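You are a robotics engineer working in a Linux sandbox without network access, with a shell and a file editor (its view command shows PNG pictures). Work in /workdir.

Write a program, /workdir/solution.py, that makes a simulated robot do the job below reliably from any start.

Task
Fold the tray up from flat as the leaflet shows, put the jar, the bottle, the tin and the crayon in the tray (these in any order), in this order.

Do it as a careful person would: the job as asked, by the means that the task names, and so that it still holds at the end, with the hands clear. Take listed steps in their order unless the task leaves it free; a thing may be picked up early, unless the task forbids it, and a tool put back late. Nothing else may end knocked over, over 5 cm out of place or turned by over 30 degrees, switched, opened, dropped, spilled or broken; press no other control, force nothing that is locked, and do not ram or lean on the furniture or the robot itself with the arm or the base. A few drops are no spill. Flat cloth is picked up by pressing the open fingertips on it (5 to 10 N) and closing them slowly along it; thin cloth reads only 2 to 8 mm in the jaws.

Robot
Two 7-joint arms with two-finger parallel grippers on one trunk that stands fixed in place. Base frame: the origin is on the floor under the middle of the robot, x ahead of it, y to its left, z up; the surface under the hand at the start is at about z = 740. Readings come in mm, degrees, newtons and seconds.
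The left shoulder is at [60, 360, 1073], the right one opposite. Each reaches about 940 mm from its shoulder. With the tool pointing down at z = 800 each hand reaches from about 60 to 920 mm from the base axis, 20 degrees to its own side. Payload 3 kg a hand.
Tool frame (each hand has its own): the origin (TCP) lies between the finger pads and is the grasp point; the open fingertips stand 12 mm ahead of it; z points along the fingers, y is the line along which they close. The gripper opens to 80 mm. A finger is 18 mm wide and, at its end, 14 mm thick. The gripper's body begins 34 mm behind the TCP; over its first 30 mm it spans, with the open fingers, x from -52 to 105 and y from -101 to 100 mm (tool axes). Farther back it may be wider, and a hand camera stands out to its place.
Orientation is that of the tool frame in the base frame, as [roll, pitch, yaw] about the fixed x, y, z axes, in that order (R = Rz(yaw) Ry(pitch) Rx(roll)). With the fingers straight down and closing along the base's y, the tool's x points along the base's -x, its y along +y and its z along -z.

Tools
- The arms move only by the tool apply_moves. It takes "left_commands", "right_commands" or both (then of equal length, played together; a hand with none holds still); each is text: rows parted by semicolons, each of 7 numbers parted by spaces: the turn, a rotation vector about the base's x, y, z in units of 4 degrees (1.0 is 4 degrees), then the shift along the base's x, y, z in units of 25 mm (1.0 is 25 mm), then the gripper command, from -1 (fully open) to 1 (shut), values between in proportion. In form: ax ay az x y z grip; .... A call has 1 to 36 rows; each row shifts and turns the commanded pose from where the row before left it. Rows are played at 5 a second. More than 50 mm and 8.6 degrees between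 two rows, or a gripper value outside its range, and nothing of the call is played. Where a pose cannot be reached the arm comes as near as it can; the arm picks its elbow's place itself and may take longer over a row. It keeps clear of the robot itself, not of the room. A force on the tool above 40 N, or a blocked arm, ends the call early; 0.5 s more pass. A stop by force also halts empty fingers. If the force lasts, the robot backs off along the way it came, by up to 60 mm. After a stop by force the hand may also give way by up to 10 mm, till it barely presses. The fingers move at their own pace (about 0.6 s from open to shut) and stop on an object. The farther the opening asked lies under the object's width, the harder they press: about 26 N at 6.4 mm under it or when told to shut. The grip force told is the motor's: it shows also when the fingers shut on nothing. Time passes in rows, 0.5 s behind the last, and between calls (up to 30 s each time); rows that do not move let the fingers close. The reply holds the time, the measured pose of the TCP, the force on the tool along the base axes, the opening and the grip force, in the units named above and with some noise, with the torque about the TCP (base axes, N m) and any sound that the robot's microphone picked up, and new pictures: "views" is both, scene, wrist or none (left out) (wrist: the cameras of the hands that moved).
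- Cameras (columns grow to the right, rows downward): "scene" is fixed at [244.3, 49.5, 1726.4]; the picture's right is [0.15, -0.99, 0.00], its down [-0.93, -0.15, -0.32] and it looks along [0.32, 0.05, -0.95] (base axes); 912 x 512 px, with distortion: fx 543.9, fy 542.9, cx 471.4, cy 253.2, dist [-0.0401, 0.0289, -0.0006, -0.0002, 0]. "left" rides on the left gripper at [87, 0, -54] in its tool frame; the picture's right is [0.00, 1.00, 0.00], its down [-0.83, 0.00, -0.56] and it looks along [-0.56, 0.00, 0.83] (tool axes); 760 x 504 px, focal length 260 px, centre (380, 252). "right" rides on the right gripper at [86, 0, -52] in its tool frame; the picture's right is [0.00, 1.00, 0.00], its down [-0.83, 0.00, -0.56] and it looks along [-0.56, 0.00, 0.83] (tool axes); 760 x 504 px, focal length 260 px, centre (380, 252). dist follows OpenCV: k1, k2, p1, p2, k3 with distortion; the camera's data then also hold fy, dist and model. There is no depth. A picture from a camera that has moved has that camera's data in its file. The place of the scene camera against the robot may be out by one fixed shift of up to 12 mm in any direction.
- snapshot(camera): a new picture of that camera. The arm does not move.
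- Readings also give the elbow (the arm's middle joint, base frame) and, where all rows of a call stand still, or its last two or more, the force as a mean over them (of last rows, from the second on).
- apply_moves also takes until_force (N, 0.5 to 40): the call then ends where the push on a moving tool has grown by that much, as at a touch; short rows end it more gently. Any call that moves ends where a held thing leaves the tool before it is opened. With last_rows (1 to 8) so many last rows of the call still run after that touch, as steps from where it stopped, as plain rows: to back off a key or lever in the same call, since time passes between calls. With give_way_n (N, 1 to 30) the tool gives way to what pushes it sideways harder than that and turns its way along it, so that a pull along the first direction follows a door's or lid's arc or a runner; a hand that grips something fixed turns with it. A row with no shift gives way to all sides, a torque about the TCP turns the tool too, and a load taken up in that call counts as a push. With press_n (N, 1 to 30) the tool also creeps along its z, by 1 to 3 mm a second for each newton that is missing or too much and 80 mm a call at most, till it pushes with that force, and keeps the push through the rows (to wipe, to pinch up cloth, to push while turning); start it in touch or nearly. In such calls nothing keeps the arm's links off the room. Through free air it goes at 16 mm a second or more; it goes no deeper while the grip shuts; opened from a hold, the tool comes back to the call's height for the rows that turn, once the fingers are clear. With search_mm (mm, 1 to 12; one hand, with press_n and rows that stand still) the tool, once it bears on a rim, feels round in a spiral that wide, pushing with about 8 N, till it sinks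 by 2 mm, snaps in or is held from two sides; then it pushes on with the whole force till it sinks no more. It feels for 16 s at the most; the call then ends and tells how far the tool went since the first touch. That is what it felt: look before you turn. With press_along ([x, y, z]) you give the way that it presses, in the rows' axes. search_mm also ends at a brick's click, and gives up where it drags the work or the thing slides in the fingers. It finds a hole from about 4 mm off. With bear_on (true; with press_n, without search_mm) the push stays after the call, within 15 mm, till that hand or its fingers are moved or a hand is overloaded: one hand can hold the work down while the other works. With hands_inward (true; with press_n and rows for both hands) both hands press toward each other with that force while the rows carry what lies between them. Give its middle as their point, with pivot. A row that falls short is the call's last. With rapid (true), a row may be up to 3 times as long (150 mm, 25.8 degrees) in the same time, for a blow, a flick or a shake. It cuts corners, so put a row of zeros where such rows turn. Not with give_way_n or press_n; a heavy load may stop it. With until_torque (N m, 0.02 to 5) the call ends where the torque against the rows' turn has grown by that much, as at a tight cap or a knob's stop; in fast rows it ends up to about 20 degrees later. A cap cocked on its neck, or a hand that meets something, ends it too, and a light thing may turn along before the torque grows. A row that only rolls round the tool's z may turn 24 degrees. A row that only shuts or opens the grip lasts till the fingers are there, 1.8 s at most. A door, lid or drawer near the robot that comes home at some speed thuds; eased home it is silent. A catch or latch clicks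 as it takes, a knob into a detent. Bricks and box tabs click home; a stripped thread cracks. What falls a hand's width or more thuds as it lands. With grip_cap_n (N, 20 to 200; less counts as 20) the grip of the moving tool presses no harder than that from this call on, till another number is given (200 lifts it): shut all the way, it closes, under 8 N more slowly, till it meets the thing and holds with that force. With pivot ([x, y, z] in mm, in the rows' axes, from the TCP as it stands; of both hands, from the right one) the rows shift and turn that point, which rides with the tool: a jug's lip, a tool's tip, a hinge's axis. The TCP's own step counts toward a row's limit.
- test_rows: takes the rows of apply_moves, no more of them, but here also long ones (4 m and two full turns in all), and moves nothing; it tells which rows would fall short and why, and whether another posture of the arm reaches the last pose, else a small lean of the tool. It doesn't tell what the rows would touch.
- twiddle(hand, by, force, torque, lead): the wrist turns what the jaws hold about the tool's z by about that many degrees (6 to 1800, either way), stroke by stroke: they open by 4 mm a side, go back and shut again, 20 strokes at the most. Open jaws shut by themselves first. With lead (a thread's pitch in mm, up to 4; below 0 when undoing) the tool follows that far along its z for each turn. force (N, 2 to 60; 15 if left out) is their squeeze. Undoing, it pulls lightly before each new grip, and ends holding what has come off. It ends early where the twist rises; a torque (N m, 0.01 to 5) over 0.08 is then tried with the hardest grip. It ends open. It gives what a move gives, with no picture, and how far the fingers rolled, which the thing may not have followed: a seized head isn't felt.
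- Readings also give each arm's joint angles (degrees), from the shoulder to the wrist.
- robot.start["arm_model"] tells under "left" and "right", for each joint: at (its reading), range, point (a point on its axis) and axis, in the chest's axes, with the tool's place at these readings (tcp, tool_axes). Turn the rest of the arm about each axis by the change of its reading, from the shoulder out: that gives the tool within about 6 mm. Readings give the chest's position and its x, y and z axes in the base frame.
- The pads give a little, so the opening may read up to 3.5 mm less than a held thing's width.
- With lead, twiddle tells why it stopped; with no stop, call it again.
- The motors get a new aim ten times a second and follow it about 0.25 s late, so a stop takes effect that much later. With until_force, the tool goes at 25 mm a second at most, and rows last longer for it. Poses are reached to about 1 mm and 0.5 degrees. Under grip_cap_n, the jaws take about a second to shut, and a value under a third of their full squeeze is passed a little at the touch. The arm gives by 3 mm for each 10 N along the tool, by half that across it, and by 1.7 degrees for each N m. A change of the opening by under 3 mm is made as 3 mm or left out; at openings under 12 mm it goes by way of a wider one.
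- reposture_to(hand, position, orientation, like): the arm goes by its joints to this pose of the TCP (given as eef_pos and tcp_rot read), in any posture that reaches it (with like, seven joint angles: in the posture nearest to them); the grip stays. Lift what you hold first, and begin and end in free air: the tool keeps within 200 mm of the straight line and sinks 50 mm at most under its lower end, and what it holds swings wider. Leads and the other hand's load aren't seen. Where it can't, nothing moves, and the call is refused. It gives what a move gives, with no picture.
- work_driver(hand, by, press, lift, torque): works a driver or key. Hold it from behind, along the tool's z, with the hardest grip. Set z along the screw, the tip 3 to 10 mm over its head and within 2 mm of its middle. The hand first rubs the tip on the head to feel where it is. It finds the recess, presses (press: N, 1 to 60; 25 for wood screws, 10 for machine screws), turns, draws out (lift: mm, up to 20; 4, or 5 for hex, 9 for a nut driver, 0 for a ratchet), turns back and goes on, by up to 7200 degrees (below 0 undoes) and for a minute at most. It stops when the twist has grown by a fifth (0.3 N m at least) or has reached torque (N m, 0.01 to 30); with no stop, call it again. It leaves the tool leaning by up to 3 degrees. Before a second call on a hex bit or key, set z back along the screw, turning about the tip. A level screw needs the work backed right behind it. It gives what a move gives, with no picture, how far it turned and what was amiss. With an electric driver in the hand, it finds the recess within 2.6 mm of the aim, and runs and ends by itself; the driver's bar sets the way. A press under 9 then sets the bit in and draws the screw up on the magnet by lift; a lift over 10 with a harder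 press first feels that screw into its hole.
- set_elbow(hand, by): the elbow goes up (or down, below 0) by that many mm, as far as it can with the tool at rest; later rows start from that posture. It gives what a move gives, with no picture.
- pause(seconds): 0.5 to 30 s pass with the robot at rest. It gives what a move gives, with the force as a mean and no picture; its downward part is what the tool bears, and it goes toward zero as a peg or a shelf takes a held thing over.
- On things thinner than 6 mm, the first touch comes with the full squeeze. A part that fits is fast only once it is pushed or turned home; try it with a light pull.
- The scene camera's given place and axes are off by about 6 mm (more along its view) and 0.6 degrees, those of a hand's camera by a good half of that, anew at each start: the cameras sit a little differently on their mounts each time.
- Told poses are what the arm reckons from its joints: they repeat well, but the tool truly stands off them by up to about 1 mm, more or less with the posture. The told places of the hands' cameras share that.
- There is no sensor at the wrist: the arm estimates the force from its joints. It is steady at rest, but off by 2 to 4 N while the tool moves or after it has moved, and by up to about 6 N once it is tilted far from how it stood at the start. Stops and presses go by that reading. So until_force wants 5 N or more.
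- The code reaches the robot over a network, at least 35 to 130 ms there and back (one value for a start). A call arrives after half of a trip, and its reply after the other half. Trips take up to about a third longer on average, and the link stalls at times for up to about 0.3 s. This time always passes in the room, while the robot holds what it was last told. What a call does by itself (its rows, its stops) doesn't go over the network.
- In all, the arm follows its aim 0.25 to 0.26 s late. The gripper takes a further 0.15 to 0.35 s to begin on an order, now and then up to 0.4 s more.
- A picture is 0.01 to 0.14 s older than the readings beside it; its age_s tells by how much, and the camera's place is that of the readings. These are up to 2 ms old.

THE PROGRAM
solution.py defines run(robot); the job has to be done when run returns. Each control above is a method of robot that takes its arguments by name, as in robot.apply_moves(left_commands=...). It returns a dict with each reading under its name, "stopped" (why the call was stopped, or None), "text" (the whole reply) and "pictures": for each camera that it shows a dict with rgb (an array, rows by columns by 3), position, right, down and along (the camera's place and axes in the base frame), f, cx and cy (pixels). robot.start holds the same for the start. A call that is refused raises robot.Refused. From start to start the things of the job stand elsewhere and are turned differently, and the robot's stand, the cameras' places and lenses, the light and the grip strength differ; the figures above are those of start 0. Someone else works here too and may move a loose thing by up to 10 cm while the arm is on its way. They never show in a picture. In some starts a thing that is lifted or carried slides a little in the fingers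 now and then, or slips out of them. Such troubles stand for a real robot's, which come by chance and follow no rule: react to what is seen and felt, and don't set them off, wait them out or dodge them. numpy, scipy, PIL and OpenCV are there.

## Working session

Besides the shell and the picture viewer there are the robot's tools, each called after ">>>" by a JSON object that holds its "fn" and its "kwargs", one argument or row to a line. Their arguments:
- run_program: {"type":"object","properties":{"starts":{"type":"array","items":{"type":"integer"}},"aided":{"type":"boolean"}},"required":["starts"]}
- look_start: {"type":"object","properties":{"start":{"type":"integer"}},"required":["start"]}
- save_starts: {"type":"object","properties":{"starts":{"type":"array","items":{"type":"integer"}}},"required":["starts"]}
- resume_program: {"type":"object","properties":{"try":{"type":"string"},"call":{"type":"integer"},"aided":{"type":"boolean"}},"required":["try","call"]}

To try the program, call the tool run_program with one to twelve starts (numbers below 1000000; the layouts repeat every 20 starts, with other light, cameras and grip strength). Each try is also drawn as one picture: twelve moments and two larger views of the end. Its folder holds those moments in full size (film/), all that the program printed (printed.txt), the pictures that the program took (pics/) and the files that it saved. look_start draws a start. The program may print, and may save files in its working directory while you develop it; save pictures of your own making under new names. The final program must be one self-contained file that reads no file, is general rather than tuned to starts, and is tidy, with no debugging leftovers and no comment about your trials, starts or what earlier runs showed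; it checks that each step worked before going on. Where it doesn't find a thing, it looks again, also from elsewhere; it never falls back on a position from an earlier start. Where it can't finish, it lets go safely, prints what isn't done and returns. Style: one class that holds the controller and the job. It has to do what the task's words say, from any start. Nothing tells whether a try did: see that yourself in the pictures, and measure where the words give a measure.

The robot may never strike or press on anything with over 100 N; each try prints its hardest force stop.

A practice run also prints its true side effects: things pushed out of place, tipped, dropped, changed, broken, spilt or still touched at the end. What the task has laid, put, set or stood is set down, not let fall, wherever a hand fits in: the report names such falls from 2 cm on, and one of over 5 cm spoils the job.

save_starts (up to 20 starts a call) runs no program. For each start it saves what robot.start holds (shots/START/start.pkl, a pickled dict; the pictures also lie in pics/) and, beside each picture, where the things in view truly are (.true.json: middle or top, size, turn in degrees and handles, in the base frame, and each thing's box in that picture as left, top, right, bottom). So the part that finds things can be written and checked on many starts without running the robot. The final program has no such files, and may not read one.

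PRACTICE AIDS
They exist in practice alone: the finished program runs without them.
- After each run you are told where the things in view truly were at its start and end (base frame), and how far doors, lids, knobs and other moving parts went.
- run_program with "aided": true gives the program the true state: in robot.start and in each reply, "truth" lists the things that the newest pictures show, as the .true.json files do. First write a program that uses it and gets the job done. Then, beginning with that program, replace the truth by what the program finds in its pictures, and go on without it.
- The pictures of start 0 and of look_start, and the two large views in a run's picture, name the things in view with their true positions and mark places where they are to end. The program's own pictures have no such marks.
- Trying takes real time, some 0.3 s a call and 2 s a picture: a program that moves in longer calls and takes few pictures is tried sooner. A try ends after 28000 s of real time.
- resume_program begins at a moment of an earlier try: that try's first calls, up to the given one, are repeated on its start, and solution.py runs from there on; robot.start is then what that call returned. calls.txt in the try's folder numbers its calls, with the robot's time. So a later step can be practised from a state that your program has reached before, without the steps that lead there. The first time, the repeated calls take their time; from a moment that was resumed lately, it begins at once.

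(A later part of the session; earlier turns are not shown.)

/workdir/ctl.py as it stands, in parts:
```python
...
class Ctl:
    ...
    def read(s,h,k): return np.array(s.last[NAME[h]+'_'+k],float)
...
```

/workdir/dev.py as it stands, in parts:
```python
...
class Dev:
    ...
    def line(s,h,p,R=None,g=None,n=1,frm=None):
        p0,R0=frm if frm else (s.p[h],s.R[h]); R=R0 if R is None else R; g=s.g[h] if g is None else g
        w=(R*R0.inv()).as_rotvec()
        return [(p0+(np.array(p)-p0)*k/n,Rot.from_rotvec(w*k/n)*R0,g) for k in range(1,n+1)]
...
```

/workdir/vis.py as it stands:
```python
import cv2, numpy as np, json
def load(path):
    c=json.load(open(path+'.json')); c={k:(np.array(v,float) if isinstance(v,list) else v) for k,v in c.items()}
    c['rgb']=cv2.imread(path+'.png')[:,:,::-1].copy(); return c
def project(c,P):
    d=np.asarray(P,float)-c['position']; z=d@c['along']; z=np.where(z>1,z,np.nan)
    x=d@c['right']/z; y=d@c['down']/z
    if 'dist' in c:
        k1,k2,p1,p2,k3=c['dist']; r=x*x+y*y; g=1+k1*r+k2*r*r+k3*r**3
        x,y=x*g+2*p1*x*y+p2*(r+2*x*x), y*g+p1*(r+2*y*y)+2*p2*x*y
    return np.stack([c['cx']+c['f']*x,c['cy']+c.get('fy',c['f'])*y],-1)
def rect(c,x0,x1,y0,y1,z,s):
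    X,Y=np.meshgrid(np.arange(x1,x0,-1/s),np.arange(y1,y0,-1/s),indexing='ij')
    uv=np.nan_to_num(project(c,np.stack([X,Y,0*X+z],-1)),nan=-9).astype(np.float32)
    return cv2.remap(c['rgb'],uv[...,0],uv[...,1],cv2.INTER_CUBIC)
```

>>> {"fn": "run_program", "kwargs": {
  "starts": [22,26,27,33],
  "aided": true
}}

```text
start 22: the program ran to its end; ended at 63 s after 49 calls; force stops 0; side effects: none; picture: runs/038_start22/film.png
truly, at the start (base frame, mm): tray middle [595.0, 75.0, 759.0], turned -90.0 degrees; jar middle [742.0, 308.0, 784.0], turned 155.0 degrees; tray inside top [599.0, 75.0, 761.0], turned -90.0 degrees; bottle middle [751.0, -200.0, 784.0], turned -33.0 degrees; tin middle [550.0, 406.0, 770.0], turned -21.0 degrees; crayon middle [535.0, -281.0, 765.0], turned 82.0 degrees; tray left front ear middle [501.0, 210.0, 759.0], turned to 0.0 degrees (shut 90.0, open 0.0); tray left inner wall middle [596.0, 277.0, 759.0], turned to -0.0 degrees (shut 90.0, open 0.0); tray left wall top middle [596.0, 245.0, 759.0], turned to -0.0 degrees (shut 90.0, open 0.0); tray left outer wall middle [596.0, 213.0, 759.0], turned to 0.0 degrees (shut 90.0, open 0.0); tray right inner wall middle [595.0, -127.0, 759.0], turned to -0.0 degrees (shut 90.0, open 0.0); tray right wall top middle [595.0, -95.0, 759.0], turned to -0.0 degrees (shut 90.0, open 0.0); tray right outer wall middle [595.0, -62.0, 759.0], turned to 0.0 degrees (shut 90.0, open 0.0); tray front wall middle [500.0, 75.0, 759.0], turned to -0.0 degrees (shut 90.0, open 0.0); tray right front ear middle [501.0, -59.0, 759.0], turned to 0.0 degrees (shut 90.0, open 0.0); tray right back ear middle [689.0, -60.0, 759.0], turned to 0.0 degrees (shut 90.0, open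 0.0)
truly, at the end (base frame, mm): tray middle [595.0, 75.0, 759.0], turned -90.0 degrees; jar middle [742.0, 308.0, 784.0], turned 155.0 degrees; tray inside top [599.0, 75.0, 761.0], turned -90.0 degrees; bottle middle [751.0, -200.0, 784.0], turned -33.0 degrees; tin middle [550.0, 406.0, 770.0], turned -21.0 degrees; crayon middle [535.0, -281.0, 765.0], turned 82.0 degrees; tray right inner wall middle [595.0, -127.0, 759.0], turned to -0.0 degrees (shut 90.0, open 0.0); tray left inner wall middle [596.0, 277.0, 759.0], turned to -0.0 degrees (shut 90.0, open 0.0); tray left front ear middle [501.0, 210.0, 759.0], turned to 0.0 degrees (shut 90.0, open 0.0); tray right front ear middle [501.0, -59.0, 759.0], turned to 0.0 degrees (shut 90.0, open 0.0); tray left wall top middle [596.0, 245.0, 759.0], turned to -0.0 degrees (shut 90.0, open 0.0); tray right wall top middle [595.0, -95.0, 759.0], turned to -0.0 degrees (shut 90.0, open 0.0); tray left outer wall middle [596.0, 213.0, 759.0], turned to 0.0 degrees (shut 90.0, open 0.0); tray right outer wall middle [595.0, -62.0, 759.0], turned to 0.0 degrees (shut 90.0, open 0.0); tray left back ear middle [690.0, 209.0, 759.0], turned to 0.0 degrees (shut 90.0, open 0.0); tray right back ear middle [689.0, -60.0, 759.0], turned to 0.0 degrees (shut 90.0, open 0.0)
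truly, parts that move: tray left front ear turns from 90 (shut) to 0 (open) degrees: 0 at the start, 0 to 0 on the way, 0 at the end; tray left inner wall turns from 90 (shut) to 0 (open) degrees: -0 at the start, -0 to -0 on the way, -0 at the end; tray left wall top turns from 90 (shut) to 0 (open) degrees: -0 at the start, -0 to -0 on the way, -0 at the end; tray left outer wall turns from 90 (shut) to 0 (open) degrees: 0 at the start, 0 to 0 on the way, 0 at the end; tray right inner wall turns from 90 (shut) to 0 (open) degrees: -0 at the start, -0 to -0 on the way, -0 at the end; tray right wall top turns from 90 (shut) to 0 (open) degrees: -0 at the start, -0 to -0 on the way, -0 at the end; tray right outer wall turns from 90 (shut) to 0 (open) degrees: 0 at the start, 0 to 0 on the way, 0 at the end; tray front wall turns from 90 (shut) to 0 (open) degrees: -0 at the start, -0 to -0 on the way, -0 at the end
  T F=-0 | 595 75 759 y-90 t0
  T F=-0 | 595 75 759 y-90 t0

start 26: the program ran to its end; ended at 58 s after 49 calls; force stops 0; side effects: none; picture: runs/038_start26/film.png
truly, at the start (base frame, mm): tray middle [750.0, 58.0, 759.0], turned -91.0 degrees; jar middle [884.0, 339.0, 784.0], turned -35.0 degrees; tray inside top [754.0, 58.0, 761.0], turned -91.0 degrees; bottle middle [850.0, -227.0, 784.0], turned 98.0 degrees; tin middle [622.0, 310.0, 770.0], turned -96.0 degrees; crayon middle [695.0, -270.0, 767.0], turned -171.0 degrees; tray left front ear middle [658.0, 194.0, 759.0], turned to 0.0 degrees (shut 90.0, open 0.0); tray right inner wall middle [747.0, -144.0, 759.0], turned to 0.0 degrees (shut 90.0, open 0.0); tray left inner wall middle [754.0, 259.0, 759.0], turned to 0.0 degrees (shut 90.0, open 0.0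); tray right front ear middle [654.0, -75.0, 759.0], turned to 0.0 degrees (shut 90.0, open 0.0); tray right wall top middle [747.0, -112.0, 759.0], turned to 0.0 degrees (shut 90.0, open 0.0); tray left wall top middle [753.0, 227.0, 759.0], turned to 0.0 degrees (shut 90.0, open 0.0); tray left outer wall middle [753.0, 195.0, 759.0], turned to 0.0 degrees (shut 90.0, open 0.0); tray right outer wall middle [748.0, -80.0, 759.0], turned to 0.0 degrees (shut 90.0, open 0.0); tray front wall middle [655.0, 59.0, 759.0], turned to 0.0 degrees (shut 90.0, open 0.0); tray right back ear middle [842.0, -79.0, 759.0], turned to 0.0 degrees (shut 90.0, open 0.0)
truly, at the end (base frame, mm): tray middle [750.0, 58.0, 759.0], turned -91.0 degrees; jar middle [884.0, 339.0, 784.0], turned -35.0 degrees; tray inside top [754.0, 58.0, 761.0], turned -91.0 degrees; bottle middle [850.0, -227.0, 784.0], turned 98.0 degrees; tin middle [622.0, 310.0, 770.0], turned -96.0 degrees; crayon middle [695.0, -270.0, 767.0], turned -171.0 degrees; tray right inner wall middle [747.0, -144.0, 759.0], turned to 0.0 degrees (shut 90.0, open 0.0); tray left inner wall middle [754.0, 259.0, 759.0], turned to 0.0 degrees (shut 90.0, open 0.0); tray right front ear middle [654.0, -75.0, 759.0], turned to 0.0 degrees (shut 90.0, open 0.0); tray left front ear middle [658.0, 194.0, 759.0], turned to 0.0 degrees (shut 90.0, open 0.0); tray right wall top middle [747.0, -112.0, 759.0], turned to 0.0 degrees (shut 90.0, open 0.0); tray left wall top middle [753.0, 227.0, 759.0], turned to 0.0 degrees (shut 90.0, open 0.0); tray right outer wall middle [748.0, -80.0, 759.0], turned to 0.0 degrees (shut 90.0, open 0.0); tray left outer wall middle [753.0, 195.0, 759.0], turned to 0.0 degrees (shut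 90.0, open 0.0); tray right back ear middle [842.0, -79.0, 759.0], turned to 0.0 degrees (shut 90.0, open 0.0); tray left back ear middle [847.0, 191.0, 759.0], turned to 0.0 degrees (shut 90.0, open 0.0)
truly, parts that move: tray left front ear turns from 90 (shut) to 0 (open) degrees: 0 at the start, 0 to 0 on the way, 0 at the end; tray right inner wall turns from 90 (shut) to 0 (open) degrees: 0 at the start, 0 to 0 on the way, 0 at the end; tray left inner wall turns from 90 (shut) to 0 (open) degrees: 0 at the start, 0 to 0 on the way, 0 at the end; tray right front ear turns from 90 (shut) to 0 (open) degrees: 0 at the start, 0 to 0 on the way, 0 at the end; tray right wall top turns from 90 (shut) to 0 (open) degrees: 0 at the start, 0 to 0 on the way, 0 at the end; tray left wall top turns from 90 (shut) to 0 (open) degrees: 0 at the start, 0 to 0 on the way, 0 at the end; tray left outer wall turns from 90 (shut) to 0 (open) degrees: 0 at the start, 0 to 0 on the way, 0 at the end; tray right outer wall turns from 90 (shut) to 0 (open) degrees: 0 at the start, 0 to 0 on the way, 0 at the end
  T F=0 | 750 58 759 y-91 t0
  T F=0 | 750 58 759 y-91 t0

start 27: the program ran to its end; ended at 57 s after 49 calls; force stops 0; side effects: none; picture: runs/038_start27/film.png
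truly, at the start (base frame, mm): tray middle [694.0, 93.0, 759.0], turned -92.0 degrees; jar middle [789.0, 493.0, 761.0], turned 177.0 degrees; tray inside top [698.0, 93.0, 761.0], turned -92.0 degrees; bottle middle [795.0, -237.0, 784.0], turned -102.0 degrees; tin middle [637.0, 419.0, 770.0], turned 26.0 degrees; crayon middle [570.0, -268.0, 749.0], turned 173.0 degrees; tray left front ear middle [604.0, 231.0, 759.0], turned to 0.0 degrees (shut 90.0, open 0.0); tray right inner wall middle [687.0, -108.0, 759.0], turned to -0.0 degrees (shut 90.0, open 0.0); tray right front ear middle [595.0, -38.0, 759.0], turned to 0.0 degrees (shut 90.0, open 0.0); tray right wall top middle [688.0, -76.0, 759.0], turned to -0.0 degrees (shut 90.0, open 0.0); tray left inner wall middle [701.0, 295.0, 759.0], turned to -0.0 degrees (shut 90.0, open 0.0); tray left wall top middle [699.0, 263.0, 759.0], turned to -0.0 degrees (shut 90.0, open 0.0); tray right outer wall middle [689.0, -44.0, 759.0], turned to 0.0 degrees (shut 90.0, open 0.0); tray left outer wall middle [698.0, 231.0, 759.0], turned to 0.0 degrees (shut 90.0, open 0.0); tray front wall middle [598.0, 97.0, 759.0], turned to -0.0 degrees (shut 90.0, open 0.0); tray right back ear middle [784.0, -44.0, 759.0], turned to 0.0 degrees (shut 90.0, open 0.0)
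truly, at the end (base frame, mm): tray middle [694.0, 93.0, 759.0], turned -92.0 degrees; jar middle [789.0, 493.0, 761.0], turned 177.0 degrees; tray inside top [698.0, 93.0, 761.0], turned -92.0 degrees; bottle middle [795.0, -237.0, 784.0], turned -102.0 degrees; tin middle [637.0, 419.0, 770.0], turned 26.0 degrees; crayon middle [570.0, -268.0, 749.0], turned 173.0 degrees; tray left inner wall middle [701.0, 295.0, 759.0], turned to -0.0 degrees (shut 90.0, open 0.0); tray right inner wall middle [687.0, -108.0, 759.0], turned to -0.0 degrees (shut 90.0, open 0.0); tray left front ear middle [604.0, 231.0, 759.0], turned to 0.0 degrees (shut 90.0, open 0.0); tray right front ear middle [595.0, -38.0, 759.0], turned to 0.0 degrees (shut 90.0, open 0.0); tray left wall top middle [699.0, 263.0, 759.0], turned to -0.0 degrees (shut 90.0, open 0.0); tray right wall top middle [688.0, -76.0, 759.0], turned to -0.0 degrees (shut 90.0, open 0.0); tray left outer wall middle [698.0, 231.0, 759.0], turned to 0.0 degrees (shut 90.0, open 0.0); tray right outer wall middle [689.0, -44.0, 759.0], turned to 0.0 degrees (shut 90.0, open 0.0); tray left back ear middle [793.0, 225.0, 759.0], turned to 0.0 degrees (shut 90.0, open 0.0); tray right back ear middle [784.0, -44.0, 759.0], turned to 0.0 degrees (shut 90.0, open 0.0)
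truly, parts that move: tray left front ear turns from 90 (shut) to 0 (open) degrees: 0 at the start, 0 to 0 on the way, 0 at the end; tray right inner wall turns from 90 (shut) to 0 (open) degrees: -0 at the start, -0 to -0 on the way, -0 at the end; tray right front ear turns from 90 (shut) to 0 (open) degrees: 0 at the start, 0 to 0 on the way, 0 at the end; tray right wall top turns from 90 (shut) to 0 (open) degrees: -0 at the start, -0 to -0 on the way, -0 at the end; tray left inner wall turns from 90 (shut) to 0 (open) degrees: -0 at the start, -0 to -0 on the way, -0 at the end; tray left wall top turns from 90 (shut) to 0 (open) degrees: -0 at the start, -0 to -0 on the way, -0 at the end; tray right outer wall turns from 90 (shut) to 0 (open) degrees: 0 at the start, 0 to 0 on the way, 0 at the end; tray left outer wall turns from 90 (shut) to 0 (open) degrees: 0 at the start, 0 to 0 on the way, 0 at the end
  T F=-0 | 694 93 759 y-92 t0
  T F=-0 | 694 93 759 y-92 t0

start 33: the program ran to its end; ended at 60 s after 49 calls; force stops 0; side effects: none; picture: runs/038_start33/film.png
truly, at the start (base frame, mm): tray middle [603.0, 133.0, 759.0], turned -91.0 degrees; jar middle [678.0, 395.0, 784.0], turned -171.0 degrees; tray inside top [607.0, 133.0, 761.0], turned -91.0 degrees; bottle middle [636.0, -212.0, 784.0], turned 142.0 degrees; tin middle [494.0, 496.0, 764.0], turned 81.0 degrees; crayon middle [463.0, -98.0, 767.0], turned 13.0 degrees; tray right front ear middle [506.0, 0.0, 759.0], turned to 0.0 degrees (shut 90.0, open 0.0); tray left front ear middle [511.0, 269.0, 759.0], turned to 0.0 degrees (shut 90.0, open 0.0); tray right wall top middle [599.0, -37.0, 759.0], turned to -0.0 degrees (shut 90.0, open 0.0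); tray right inner wall middle [599.0, -69.0, 759.0], turned to -0.0 degrees (shut 90.0, open 0.0); tray right outer wall middle [600.0, -5.0, 759.0], turned to 0.0 degrees (shut 90.0, open 0.0); tray left inner wall middle [607.0, 334.0, 759.0], turned to -0.0 degrees (shut 90.0, open 0.0); tray front wall middle [507.0, 135.0, 759.0], turned to -0.0 degrees (shut 90.0, open 0.0); tray left wall top middle [606.0, 302.0, 759.0], turned to -0.0 degrees (shut 90.0, open 0.0); tray right back ear middle [694.0, -4.0, 759.0], turned to 0.0 degrees (shut 90.0, open 0.0); tray left outer wall middle [606.0, 270.0, 759.0], turned to 0.0 degrees (shut 90.0, open 0.0)
truly, at the end (base frame, mm): tray middle [603.0, 133.0, 759.0], turned -91.0 degrees; jar middle [678.0, 395.0, 784.0], turned -171.0 degrees; tray inside top [607.0, 133.0, 761.0], turned -91.0 degrees; bottle middle [636.0, -212.0, 784.0], turned 142.0 degrees; tin middle [494.0, 496.0, 764.0], turned 81.0 degrees; crayon middle [463.0, -98.0, 767.0], turned 13.0 degrees; tray right inner wall middle [599.0, -69.0, 759.0], turned to -0.0 degrees (shut 90.0, open 0.0); tray left inner wall middle [607.0, 334.0, 759.0], turned to -0.0 degrees (shut 90.0, open 0.0); tray right front ear middle [506.0, 0.0, 759.0], turned to 0.0 degrees (shut 90.0, open 0.0); tray left front ear middle [511.0, 269.0, 759.0], turned to 0.0 degrees (shut 90.0, open 0.0); tray right wall top middle [599.0, -37.0, 759.0], turned to -0.0 degrees (shut 90.0, open 0.0); tray left wall top middle [606.0, 302.0, 759.0], turned to -0.0 degrees (shut 90.0, open 0.0); tray right outer wall middle [600.0, -5.0, 759.0], turned to 0.0 degrees (shut 90.0, open 0.0); tray left outer wall middle [606.0, 270.0, 759.0], turned to 0.0 degrees (shut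 90.0, open 0.0); tray right back ear middle [694.0, -4.0, 759.0], turned to 0.0 degrees (shut 90.0, open 0.0); tray left back ear middle [700.0, 265.0, 759.0], turned to 0.0 degrees (shut 90.0, open 0.0)
truly, parts that move: tray right front ear turns from 90 (shut) to 0 (open) degrees: 0 at the start, 0 to 0 on the way, 0 at the end; tray left front ear turns from 90 (shut) to 0 (open) degrees: 0 at the start, 0 to 0 on the way, 0 at the end; tray right wall top turns from 90 (shut) to 0 (open) degrees: -0 at the start, -0 to -0 on the way, -0 at the end; tray right inner wall turns from 90 (shut) to 0 (open) degrees: -0 at the start, -0 to -0 on the way, -0 at the end; tray right outer wall turns from 90 (shut) to 0 (open) degrees: 0 at the start, 0 to 0 on the way, 0 at the end; tray left inner wall turns from 90 (shut) to 0 (open) degrees: -0 at the start, -0 to -0 on the way, -0 at the end; tray front wall turns from 90 (shut) to 0 (open) degrees: -0 at the start, -0 to -0 on the way, -0 at the end; tray left wall top turns from 90 (shut) to 0 (open) degrees: -0 at the start, -0 to -0 on the way, -0 at the end
  T F=-0 | 603 133 759 y-91 t0
  T F=-0 | 603 133 759 y-91 t0
```

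```bash
cd /workdir; ls runs | tail -4; ls runs/038*
```

```text
038_start22
038_start26
038_start27
038_start33
runs/038_start22:
calls.txt
film
film.png
pics
printed.txt
solution.py
views.pkl

runs/038_start26:
calls.txt
film
film.png
pics
printed.txt
solution.py
views.pkl

runs/038_start27:
calls.txt
film
film.png
pics
printed.txt
solution.py
views.pkl

runs/038_start33:
calls.txt
film
film.png
pics
printed.txt
solution.py
views.pkl
```

```bash
cd /workdir
python3 - <<'E'
import pickle,cv2,numpy as np
V,T=pickle.load(open('runs/038_start27/views.pkl','rb'))
print([v[0] for v in V], V[0][2].keys())
V2,_=pickle.load(open('runs/038_start33/views.pkl','rb'))
ims=[V[i][2]['rgb'] for i in (0,2,9,10,11,3,5)]+[V2[i][2]['rgb'] for i in (6,8)]
ims=[cv2.resize(a[:,:,::-1],None,fx=.66,fy=.66,interpolation=cv2.INTER_AREA) for a in ims]
cv2.imwrite('tmp/m.jpg',np.vstack([np.hstack(ims[i:i+3]) for i in (0,3,6)]))
E
```

```text
['first', 'first', 'rest', 'jar', 'jar', 'jar', 'tin', 'tin', 'tin', 'calib', 'calib', 'calib', 'rest', 'bottle', 'bottle', 'bottle', 'crayon', 'crayon', 'crayon', 'calib', 'calib', 'calib'] dict_keys(['position', 'right', 'down', 'along', 'f', 'cx', 'cy', 'age_s', 'rgb'])
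```

View /workdir/tmp/m.jpg

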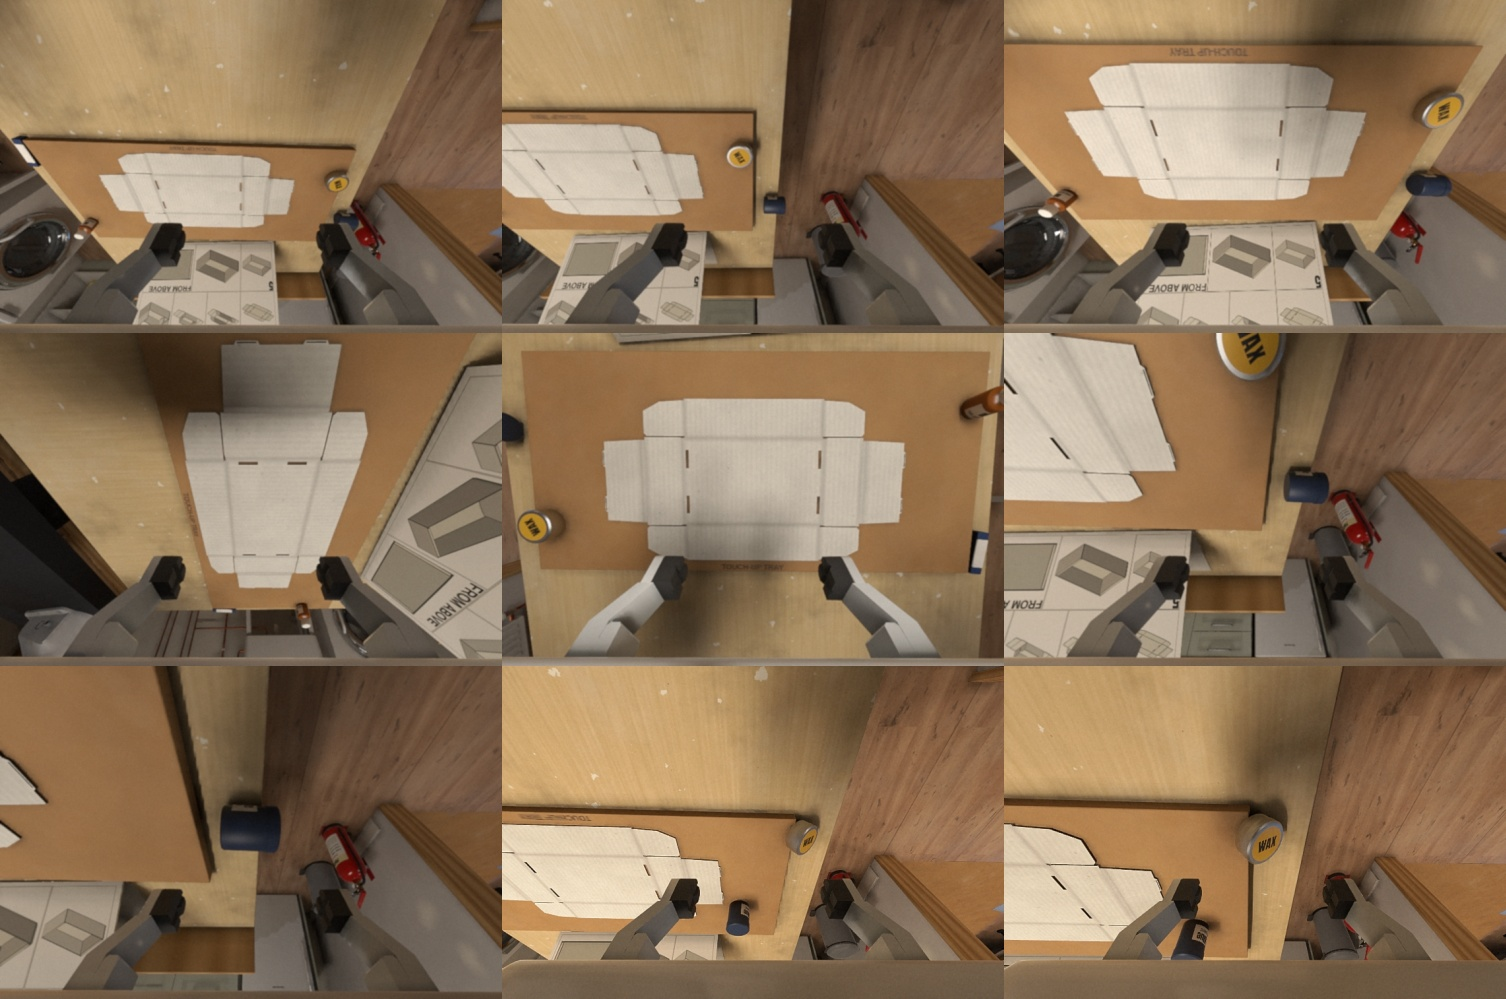

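```bash
cd /workdir && python3 - <<'E'
import pickle,cv2,numpy as np
from vis import *
V,T=pickle.load(open('runs/038_start22/views.pkl','rb'))
c={k:(np.array(v,float) if k!='rgb' else v) for k,v in V[11][2].items()}
x,y=595,75; s=3
a=rect(c,x-160,x+140,y-250,y+250,761,s)[:,:,::-1].copy()
for u in range(-240,241,20):
    X=int((250-u)*s); cv2.line(a,(X,410),(X,430),(0,0,255)); cv2.putText(a,str(u),(X-12,445),0,0.35,(0,0,255),1)
for v in range(-140,141,20):
    Y=int((140-v)*s); cv2.line(a,(740,Y),(760,Y),(255,0,0)); cv2.putText(a,str(v),(765,Y+4),0,0.35,(255,0,0),1)
cv2.imwrite('tmp/m.jpg',a)
E
```

```text
(no output)
```

View /workdir/tmp/m.jpg

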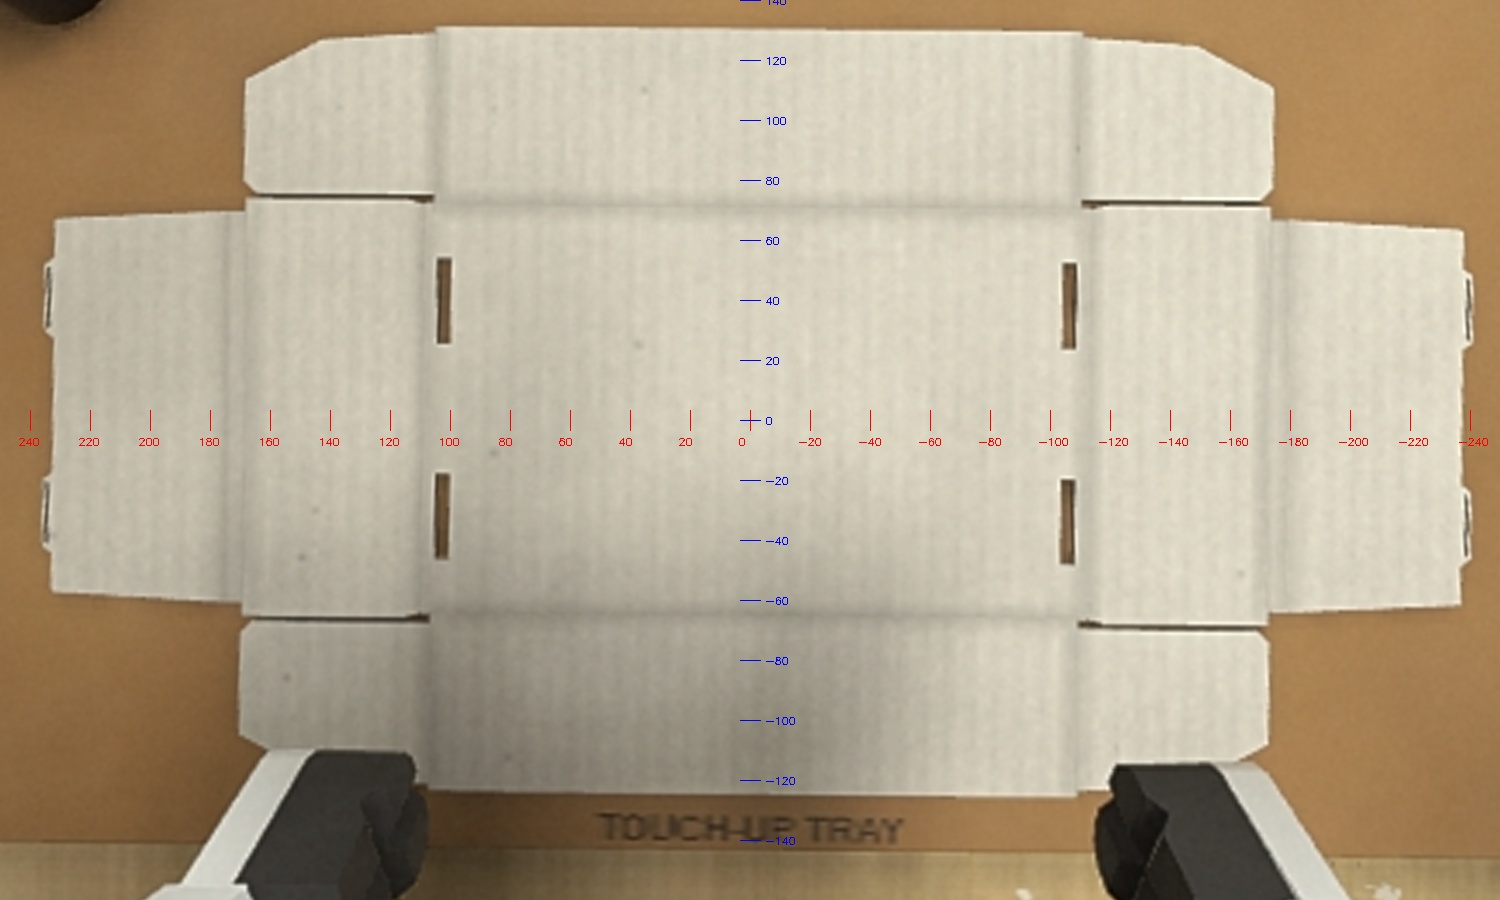

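```bash
cd /workdir && cat > sight.py <<'E'
from collections import namedtuple
import cv2
import numpy as np
from scipy.ndimage import map_coordinates
from scipy.optimize import least_squares
from scipy.spatial.transform import Rotation
LEFT, RIGHT = 1, -1
NAME = {LEFT: 'left', RIGHT: 'right'}
TOP = 758.
CARD = 3.
View = namedtuple('View', 'hand rgb position axes f centre')
PALE = np.array([-0.55, 0, 1])
BROWN = np.array([1, -1.25, 0])

def polar(angle):
    return np.array([np.cos(np.radians(angle)), np.sin(np.radians(angle))])

def about_z(angle):
    return Rotation.from_euler('z', angle, degrees=True)

class Frame(namedtuple('Frame', 'x y yaw')):
    def point(self, p):
        return about_z(self.yaw).apply(p) + [self.x, self.y, TOP]
    def local(self, p):
        return about_z(-self.yaw).apply(np.asarray(p) - [self.x, self.y, TOP])

def half_turn(edges):
    return np.array(edges, float) * [-1, -1, 1]

def level(edges, z):
    return np.array([[(*a, z), (*b, z)] for a, b in edges], float)

FLAP = level([((63.7, 176), (61.2, 228)), ((59, 230), (52, 230)), ((18, 230), (-18, 230)), ((-52, 230), (-59, 230)), ((-61.2, 228), (-63.7, 176))], CARD)
WALL = level([((72, -168), (107, -168)), ((125.5, -104), (125.5, 104)), ((107, 168), (72, 168))], CARD)
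BLANK = np.vstack([FLAP, half_turn(FLAP), WALL, half_turn(WALL)])
BOARD = level([((-170, 340), (-170, -340)), ((-160, -350), (160, -350)), ((160, 350), (-160, 350))], 0)

class Sight:
    def __init__(self):
        self.mount = {h: np.zeros(6) for h in NAME}
    def view(self, h, p):
        return View(h, p['rgb'].astype(np.float32), np.array(p['position']), np.array([p['right'], p['down'], p['along']]), p['f'], np.array([p['cx'], p['cy']]))
    def project(self, view, points):
        mount = self.mount[view.hand]
        q = ((points - view.position) @ view.axes.T - mount[:3]) @ Rotation.from_rotvec(mount[3:], degrees=True).as_matrix()
        return view.centre + view.f * q[..., :2] / np.maximum(q[..., 2:], 1)
    def in_sight(self, view, pixels):
        side, low = np.moveaxis(pixels - view.centre, -1, 0)
        finger = (low > 78) & (abs(side) > 90) & (abs(side) < 95 + low)
        return (abs(side) < view.centre[0] - 4) & (low > 4 - view.centre[1]) & (low < 185) & ~finger
    def sample(self, image, pixels):
        return map_coordinates(image, np.moveaxis(pixels[..., ::-1] - 0.5, -1, 0), order=1, mode='nearest')
    def stations(self, edges):
        pairs = []
        for a, b in edges:
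            length = np.linalg.norm(b - a)
            pairs += [(p, p + (b - a) / length) for p in np.linspace(a, b, int(length / 6) + 2)]
        return np.moveaxis(pairs, 1, 0)
    def across(self, view, frame, stations):
        a, b = (self.project(view, frame.point(p)) for p in stations)
        normal = (b - a)[:, ::-1] * [-1, 1]
        return a, normal / np.maximum(np.linalg.norm(normal, axis=1, keepdims=True), 1e-6)
    def search(self, views, edges, tint, guess, reach, turn):
        cell = 4
        half = int(abs(edges[..., :2]).max() * 1.1 / cell) + 10
        span = np.arange(-half - reach // cell, half + reach // cell + 1) * cell
        grid = np.stack(np.meshgrid(guess.x + span, guess.y + span, [TOP + edges[..., 2].mean()], indexing='ij'), -1)[:, :, 0]
        total = count = 0
        for view in views:
            pixels = self.project(view, grid)
            seen = self.in_sight(view, pixels)
            total, count = total + seen * self.sample(cv2.blur(view.rgb @ tint, (3, 3)), pixels), count + seen
        plan = np.float32(total / np.maximum(count, 1))
        a, b = self.stations(edges)
        out = np.cross(b - a, [0, 0, 1]) * 5
        found = []
        for yaw in guess.yaw + np.arange(-turn, turn + 1, 2):
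            kernel = np.zeros((2 * half + 1,) * 2, np.float32)
            for sign in (1, -1):
                i, j, _ = np.rint(about_z(yaw).apply(a - sign * out) / cell).astype(int).T + half
                np.add.at(kernel, (i, j), sign)
            _, score, _, (j, i) = cv2.minMaxLoc(cv2.matchTemplate(plan, kernel, cv2.TM_CCORR))
            found.append((score, Frame(*grid[i + half, j + half, :2], yaw)))
        return max(found)[1]
    def fit(self, views, edges, tint, frame, calibrate=False):
        stations = self.stations(edges)
        images = [cv2.GaussianBlur(view.rgb @ tint, (0, 0), 0.7) for view in views]
        hands = sorted({view.hand for view in views}) if calibrate else []
        for reach in (9, 5, 3, 2):
            steps = np.arange(-reach, reach + 0.1, 0.5)
            marks, tried = [], 0
            for view, image in zip(views, images):
                at, normal = self.across(view, frame, stations)
                line = at[:, None] + steps[:, None] * normal[:, None]
                fall = self.sample(image, line - normal[:, None]) - self.sample(image, line + normal[:, None])
                peak = fall.max(1, keepdims=True)
                weight = np.maximum(fall - 0.75 * peak, 0) + 1e-9
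                seen = self.in_sight(view, at)
                good = seen & (peak[:, 0] > 5) & (abs(steps[fall.argmax(1)]) < reach)
                edge = at + normal * (weight @ steps / weight.sum(1))[:, None]
                marks.append((view, stations[0][good], edge[good], normal[good]))
                tried += seen.sum()
            def misses(x):
                self.mount.update(zip(hands, x[3:].reshape(-1, 6)))
                gaps = [((self.project(view, Frame(*x[:3]).point(p)) - edge) * normal).sum(1) for view, p, edge, normal in marks]
                return np.concatenate([*gaps, (x[:3] - frame) / 10, x[3:] / np.tile([4, 4, 4, 0.4, 0.4, 0.4], len(hands))])
            x = np.concatenate([frame, *(self.mount[h] for h in hands)])
            x = least_squares(misses, x, loss='cauchy', f_scale=reach / 4, x_scale='jac', max_nfev=30).x
            gaps = misses(x)[:-len(x)]
            frame = Frame(*x[:3])
        self.gaps, self.marks = gaps, marks
        return frame, np.sum(abs(gaps) < 1.2) / max(tried, 30)
E
cat > t1.py <<'E'
import pickle,time,collections
from sight import *
np.set_printoptions(precision=2,suppress=True,linewidth=200)
seg=collections.defaultdict(list)
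for st in (22,26,27,33):
    V,T=pickle.load(open(f'runs/038_start{st}/views.pkl','rb'))
    S=Sight(); views=lambda tag:[S.view(h,p) for t,h,p,_,_ in V if t==tag]
    e=np.subtract(T['tray left inner wall']['pivot'],T['tray right inner wall']['pivot'])
    true=np.r_[T['tray']['centre'][:2],np.degrees(np.arctan2(e[1],e[0]))-90]
    t=time.time(); f=S.search(views('first'),BLANK,PALE,Frame(670,0,0),260,16); t1=time.time()-t
    f1,q1=S.fit(views('first'),BLANK,PALE,f)
    f2,q2=S.fit(views('calib'),BLANK,PALE,f1,True)
    print(st,true,'search',np.array(f)-true,'fit',np.array(f1)-true,'%.2f'%q1,'calib',np.array(f2)-true,'%.2f rms %.2f'%(q2,np.std(S.gaps)),'t %.1f %.1f'%(t1,time.time()-t)); print('   ',S.mount)
    k=0
    for v,p,edge,n in S.marks:
        g=S.gaps[k:k+len(p)]; k+=len(p)
        for pp,gg in zip(p,g):
            a=abs(pp); seg['tip' if a[1]>229 else 'side' if a[1]>175 else 'ear' if a[1]>160 else 'wall'].append(gg)
    for v in views('calib')+views('first')+views('rest'):
        f3,q=S.fit([v],BLANK,PALE,f2); print('  ',np.array(f3)-np.array(f2),'%.2f'%q,end='')
    print()
    g=Frame(*f2.point([25,0,0])[:2],f2.yaw)
    b=S.search(views('calib'),BOARD,BROWN,f2,60,6); b2,q=S.fit(views('calib'),BOARD,BROWN,b); print('  board',np.array(b)-np.array(g),np.array(b2)-np.array(g),'%.2f'%q)
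print({k:round(np.median(v),2) for k,v in seg.items()})
E
python3 t1.py
```

```text
22 [595.    75.    -0.17] search [-1.    1.    0.17] fit [-0.58 -1.64 -0.16] 0.76 calib [-0.04 -0.39 -0.81] 0.92 rms 0.55 t 0.1 0.4
    {1: array([-0.83,  2.55,  5.21,  0.22, -0.33,  0.34]), -1: array([ 4.97, -0.93, -3.48, -0.15, -0.74,  0.54])}
   [ 0.15  0.52 -0.03] 0.99   [ 0.07 -0.26  0.02] 0.98   [0.55 0.5  0.06] 0.98   [-0.22  0.07 -0.03] 0.98   [ 0.04 -2.07 -0.01] 0.99   [-0.72 -0.01  0.07] 0.98   [-1.26 -0.69 -0.06] 0.99   [ 3.22 -0.94  0.01] 0.98   [-4.15 -0.62  0.04] 0.91   [ 4.21 -0.48 -0.03] 0.99
  board [-1.    0.43  0.  ] [-0.71  1.44  0.05] 0.71
26 [750.    58.    -0.99] search [ 4.   -2.    0.99] fit [-0.98 -4.79 -0.17] 0.53 calib [ 0.86 -1.36  0.6 ] 0.97 rms 0.47 t 0.0 0.3
    {1: array([ 1.96,  1.22,  0.43, -0.03,  0.33, -0.63]), -1: array([ 3.27,  1.16,  3.67,  0.5 , -0.11, -0.65])}
   [-0.09  0.13 -0.03] 0.98   [0.13 0.72 0.04] 0.98   [-0.46  0.38 -0.02] 0.98   [ 0.13 -0.37 -0.03] 0.98   [0.11 0.03 0.07] 0.99   [ 0.18 -0.61 -0.03] 0.98   [2.25 2.22 0.01] 1.00   [-2.02  2.68  0.1 ] 0.99   [3.72 0.42 0.05] 0.99   [-3.35  1.9   0.06] 0.98
  board [-1.    0.17  0.  ] [-0.77 -0.65 -0.03] 0.78
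27 [694.    93.    -1.99] search [ 4.   -1.   -0.01] fit [ 3.62 -0.26 -0.05] 0.90 calib [ 0.79 -0.33  0.22] 0.98 rms 0.42 t 0.1 0.3
    {1: array([-0.57, -2.48,  0.16,  0.03,  0.04, -0.2 ]), -1: array([ 1.93,  2.61, -0.68,  0.46, -0.05, -0.26])}
   [-0.05 -0.55 -0.02] 0.99   [-0.03 -0.11 -0.02] 0.98   [ 0.08 -0.57 -0.02] 0.99   [-0.04  0.84  0.02] 0.99   [ 0.04  0.12 -0.02] 0.99   [0.04 0.52 0.04] 0.98   [ 0.52 -0.65 -0.02] 1.00   [-0.15  1.25  0.09] 0.99   [ 0.59 -0.18  0.08] 1.00   [-0.35  1.34  0.02] 0.99
  board [-0.99  0.77  0.  ] [-0.27 -0.15  0.04] 0.65
33 [603.   133.    -1.16] search [-1.   -1.   -0.84] fit [-0.13  0.46 -1.08] 0.45 calib [-0.22 -1.74 -0.81] 0.90 rms 0.49 t 0.1 0.3
    {1: array([-4.32,  0.82, -9.71,  0.28, -0.16,  0.25]), -1: array([ 0.42,  1.58, -5.3 , -0.12, -0.32,  0.91])}
   [ 0.09 -0.17 -0.04] 0.98   [-0.05  0.11  0.02] 0.97   [ 0.01 -0.69 -0.06] 0.96   [0.15 2.47 0.02] 0.87   [-0.11 -0.12  0.05] 0.98   [-0.02  0.5   0.01] 0.93   [ 0.6  -0.59 -0.09] 0.99   [ 4.56  3.02 -0.09] 0.91   [-4.04 -0.47 -0.11] 0.93   [ 5.    2.48 -0.09] 0.92
  board [-0.99  0.86  0.  ] [-0.7   0.7   0.02] 0.70
{'side': np.float64(-0.28), 'tip': np.float64(-0.12), 'ear': np.float64(0.01), 'wall': np.float64(0.12)}
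```

```bash
cd /workdir && sed -i 's/63\.7/64/g; s/61\.2/61.5/g' sight.py && cat > t1.py <<'E'
import pickle,time,collections
from sight import *
np.set_printoptions(precision=2,suppress=True,linewidth=200)
for st in (22,26,27,33):
  V,T=pickle.load(open(f'runs/038_start{st}/views.pkl','rb'))
  e=np.subtract(T['tray left inner wall']['pivot'],T['tray right inner wall']['pivot'])
  true=np.r_[T['tray']['centre'][:2],np.degrees(np.arctan2(e[1],e[0]))-90]
  for idx in ((0,1,2,12,9,10,11,19,20,21),(0,1,2,12,11,21),(0,1,2,12,10,11,20,21)):
    S=Sight(); views=lambda I:[S.view(V[i][1],V[i][2]) for i in I]
    f=S.search(views((0,1)),BLANK,PALE,Frame(670,0,0),260,16)
    f2,q2=S.fit(views(idx),BLANK,PALE,f,True)
    print(st,len(idx),np.array(f2)-true,'%.2f rms %.2f'%(q2,np.std(S.gaps)),S.mount[1],S.mount[-1],'|',*[np.array(S.fit(views([i]),BLANK,PALE,f2)[0])-true for i in (11,21)])
E
python3 t1.py
```

```text
22 10 [ 0.71 -0.29 -0.  ] 0.91 rms 0.36 [-1.47  1.33  5.45  0.05 -0.09 -0.39] [ 1.03  2.19 -3.    0.11 -0.17 -0.11] | [ 0.71 -0.2   0.02] [-2.56 -0.3  -0.05]
22 6 [ 0.   -0.49 -0.28] 0.99 rms 0.35 [-0.18  2.31  5.56  0.12 -0.27 -0.17] [ 2.03 -1.09 -3.64 -0.06 -0.29  0.14] | [ 0.11 -0.36 -0.22] [-0.12 -0.62 -0.33]
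22 8 [ 0.15 -0.6  -0.26] 0.95 rms 0.40 [-1.35  2.44  5.32  0.16 -0.18 -0.2 ] [ 2.62 -1.55 -4.15 -0.15 -0.38  0.14] | [ 0.23  0.15 -0.18] [-0.06 -0.6  -0.33]
26 10 [ 0.93 -1.11  0.07] 0.98 rms 0.46 [ 3.67  2.01  0.53  0.09  0.03 -0.16] [ 4.91  0.9   3.72  0.48 -0.42 -0.18] | [ 0.24 -0.83  0.09] [ 1.16 -1.64  0.06]
26 6 [ 0.92 -0.82  0.14] 0.99 rms 0.27 [ 3.54  0.94  0.48  0.02  0.06 -0.23] [ 3.39  1.13  3.65  0.47 -0.33 -0.23] | [ 0.9  -0.85  0.16] [ 0.94 -0.79  0.12]
26 8 [ 1.   -0.93  0.11] 0.98 rms 0.38 [ 3.66  1.22  0.41  0.02  0.05 -0.19] [ 4.63  1.25  3.79  0.5  -0.4  -0.2 ] | [ 0.67 -0.96  0.12] [ 0.94 -1.47  0.08]
27 10 [ 0.84 -0.3   0.16] 0.97 rms 0.39 [-0.28 -2.3   0.16  0.06  0.01 -0.16] [ 1.95  2.59 -0.69  0.46 -0.09 -0.19] | [ 0.85 -1.04  0.14] [0.87 0.4  0.19]
27 6 [ 1.05 -0.04  0.16] 0.97 rms 0.41 [-0.66 -2.62 -0.01  0.03  0.05 -0.18] [ 1.73  2.17 -0.65  0.42 -0.08 -0.14] | [ 1.03 -0.88  0.17] [1.08 0.52 0.14]
27 8 [ 0.93 -0.32  0.15] 0.97 rms 0.38 [-0.03 -2.39  0.09  0.06 -0.02 -0.17] [ 1.91  2.63 -0.76  0.48 -0.09 -0.17] | [ 0.94 -1.03  0.14] [0.93 0.33 0.16]
33 10 [ 0.21 -0.66 -0.11] 0.91 rms 0.53 [ -5.55   1.07 -10.19   0.38   0.15  -0.43] [-0.77  0.96 -4.3  -0.29 -0.22  0.2 ] | [ 0.28 -2.45 -0.15] [-0.82  0.1  -0.06]
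33 6 [ 0.5  -2.06 -0.09] 0.92 rms 0.46 [-5.43  0.15 -9.49  0.29  0.04 -0.52] [ 3.7  -2.17 -5.38 -0.68 -0.59  0.29] | [ 0.56 -2.21 -0.09] [ 0.35 -1.74 -0.2 ]
33 8 [ 0.36 -0.55 -0.18] 0.91 rms 0.53 [ -5.09   0.86 -10.26   0.36   0.1   -0.43] [-0.46 -0.   -5.34 -0.32 -0.3   0.33] | [ 0.35 -3.77 -0.18] [ 0.23  0.19 -0.2 ]
```

```bash
cd /workdir && cat > t2.py <<'E'
import pickle,time,collections,sys
import sight
src=open('sight.py').read()
src=src.replace("np.zeros(6)","np.zeros(8)").replace("mount[3:], degrees","mount[3:6], degrees").replace("return view.centre + view.f * q[..., :2] / np.maximum(q[..., 2:], 1)","n = q[..., :2] / np.maximum(q[..., 2:], 1)\n        return view.centre + view.f * n * (1 + mount[6]/100 + mount[7]/100*np.minimum((n*n).sum(-1,keepdims=True),4))").replace("reshape(-1, 6)","reshape(-1, 8)").replace("0.4, 0.4, 0.4]","0.4, 0.4, 0.4, *PR]")
exec(src)
np.set_printoptions(precision=2,suppress=True,linewidth=220)
for st in (22,26,27,33):
  V,T=pickle.load(open(f'runs/038_start{st}/views.pkl','rb'))
  e=np.subtract(T['tray left inner wall']['pivot'],T['tray right inner wall']['pivot'])
  true=np.r_[T['tray']['centre'][:2],np.degrees(np.arctan2(e[1],e[0]))-90]
  for PR in ((2,1e-3),(2,2)):
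    idx=(0,1,2,12,9,10,11,19,20,21)
    S=Sight(); views=lambda I:[S.view(V[i][1],V[i][2]) for i in I]
    f=S.search(views((0,1)),BLANK,PALE,Frame(670,0,0),260,16)
    f2,q2=S.fit(views(idx),BLANK,PALE,f,True)
    print(st,V[0][2]['f'],np.array(f2)-true,'%.2f rms %.2f'%(q2,np.std(S.gaps)),S.mount[1],S.mount[-1],'|',*[np.array(S.fit(views([i]),BLANK,PALE,f2)[0])[:2]-true[:2] for i in (11,21)])
E
python3 t2.py
```

```text
22 260.5 [ 0.63 -0.26 -0.03] 0.90 rms 0.53 [-1.45  1.31  5.37  0.04 -0.1  -0.36  0.03  0.  ] [ 1.34  2.22 -1.71  0.16 -0.22 -0.08 -0.49  0.  ] | [ 0.7  -0.16] [-2.34 -0.26]
22 260.5 [ 0.64 -0.23 -0.04] 0.90 rms 0.52 [-1.24  1.37  4.64  0.05 -0.14 -0.37  0.12  0.33] [ 1.25  2.35 -1.58  0.18 -0.21 -0.08 -0.58  0.05] | [ 0.69 -0.12] [-2.35 -0.26]
26 260.5 [ 0.79 -1.25  0.1 ] 0.96 rms 0.46 [ 3.16  2.62  2.18  0.23  0.1  -0.18 -0.67  0.  ] [ 5.06  1.31  4.89  0.55 -0.44 -0.21 -0.35 -0.  ] | [ 0.37 -0.85] [ 1.03 -1.65]
26 260.5 [ 0.77 -1.24  0.1 ] 0.96 rms 0.46 [ 3.17  2.61  2.12  0.23  0.1  -0.18 -0.66  0.01] [ 5.19  1.27  4.89  0.54 -0.46 -0.21 -0.3  -0.07] | [ 0.37 -0.83] [ 1.01 -1.61]
27 260.5 [ 0.83 -0.29  0.17] 0.98 rms 0.38 [-0.24 -2.44 -0.39  0.03  0.   -0.16  0.21  0.  ] [ 1.84  2.47 -1.16  0.43 -0.07 -0.2   0.19  0.  ] | [ 0.82 -1.03] [0.84 0.39]
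27 260.5 [ 0.83 -0.28  0.17] 0.98 rms 0.38 [-0.16 -2.44 -0.47  0.03 -0.01 -0.17  0.21  0.06] [ 1.61  2.48 -1.17  0.44 -0.03 -0.19  0.13  0.12] | [ 0.82 -1.03] [0.84 0.31]
33 260.5 [ 0.21 -0.76 -0.08] 0.91 rms 0.54 [-5.79  1.59 -8.93  0.48  0.18 -0.44 -0.49 -0.  ] [-0.94  0.74 -4.96 -0.34 -0.2   0.19  0.25  0.  ] | [ 0.35 -2.2 ] [-0.85  0.13]
33 260.5 [ 0.22 -0.69 -0.08] 0.91 rms 0.53 [-5.98  1.49 -9.12  0.46  0.22 -0.44 -0.36 -0.11] [-1.06  0.83 -4.8  -0.32 -0.17  0.19  0.17  0.06] | [ 0.35 -2.29] [-0.86  0.05]
```

```bash
cd /workdir && cat > t3.py <<'E'
import pickle,json
from sight import *
import vis
rows=[]
def show(rgb,c,white,m):
    a=cv2.copyMakeBorder(rgb,m,m,m,m,cv2.BORDER_CONSTANT)[int(c[1]):int(c[1])+2*m,int(c[0]):int(c[0])+2*m]
    a=cv2.resize(np.float32(a)/white*white.mean(),(100,100),interpolation=cv2.INTER_AREA if m>50 else cv2.INTER_CUBIC)
    b=cv2.GaussianBlur(a,(0,0),1.2)+6
    br=np.log(b[...,2]/b[...,0]); gr=np.log(b[...,1]/b[...,0])
    f=lambda x,lo,hi: cv2.applyColorMap(np.uint8(np.clip((x-lo)/(hi-lo),0,1)*255),cv2.COLORMAP_TURBO)
    return np.vstack([np.uint8(np.clip(a[...,::-1],0,255)),f(br,-1.5,0.5),f(gr,-0.8,0.2)])
for names in (('jar','tin'),('bottle','crayon')):
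  ims=[]
  for st in (22,26,27,33):
    V,T=pickle.load(open(f'runs/038_start{st}/views.pkl','rb')); S=Sight()
    for n in names:
        h=LEFT if n in('jar','tin') else RIGHT
        v=S.view(h,V[11 if h==LEFT else 21][2]); c=S.project(v,np.array(T['tray']['centre'],float)).astype(int)
        white=np.median(v.rgb[c[1]-30:c[1]+30,c[0]-60:c[0]+60],(0,1))
        if n==names[0]: print(st,h,white)
        for k in (0,2):
            v=[S.view(h,x[2]) for x in V if x[0]==n][k]
            ims.append(show(v.rgb,S.project(v,np.array(T[n]['centre'],float)),white,45 if k==0 else 65))
  rows.append(np.hstack(ims))
bar=cv2.applyColorMap(np.uint8(np.tile(np.linspace(0,255,1600),(24,1))),cv2.COLORMAP_TURBO)
for i in range(11): cv2.putText(bar,'%.1f|%.1f'%(-1.5+.2*i,-.8+.1*i),(min(i*160,1530),16),0,.45,(255,255,255),1)
cv2.imwrite('tmp/m.jpg',np.vstack(rows+[bar]))
E
python3 t3.py
```

```text
22 1 [212. 206. 188.]
26 1 [196. 190. 168.]
27 1 [197. 185. 168.]
33 1 [236. 218. 189.]
22 -1 [228. 212. 190.]
26 -1 [211. 198. 174.]
27 -1 [255. 254. 233.]
33 -1 [248. 243. 224.]
```

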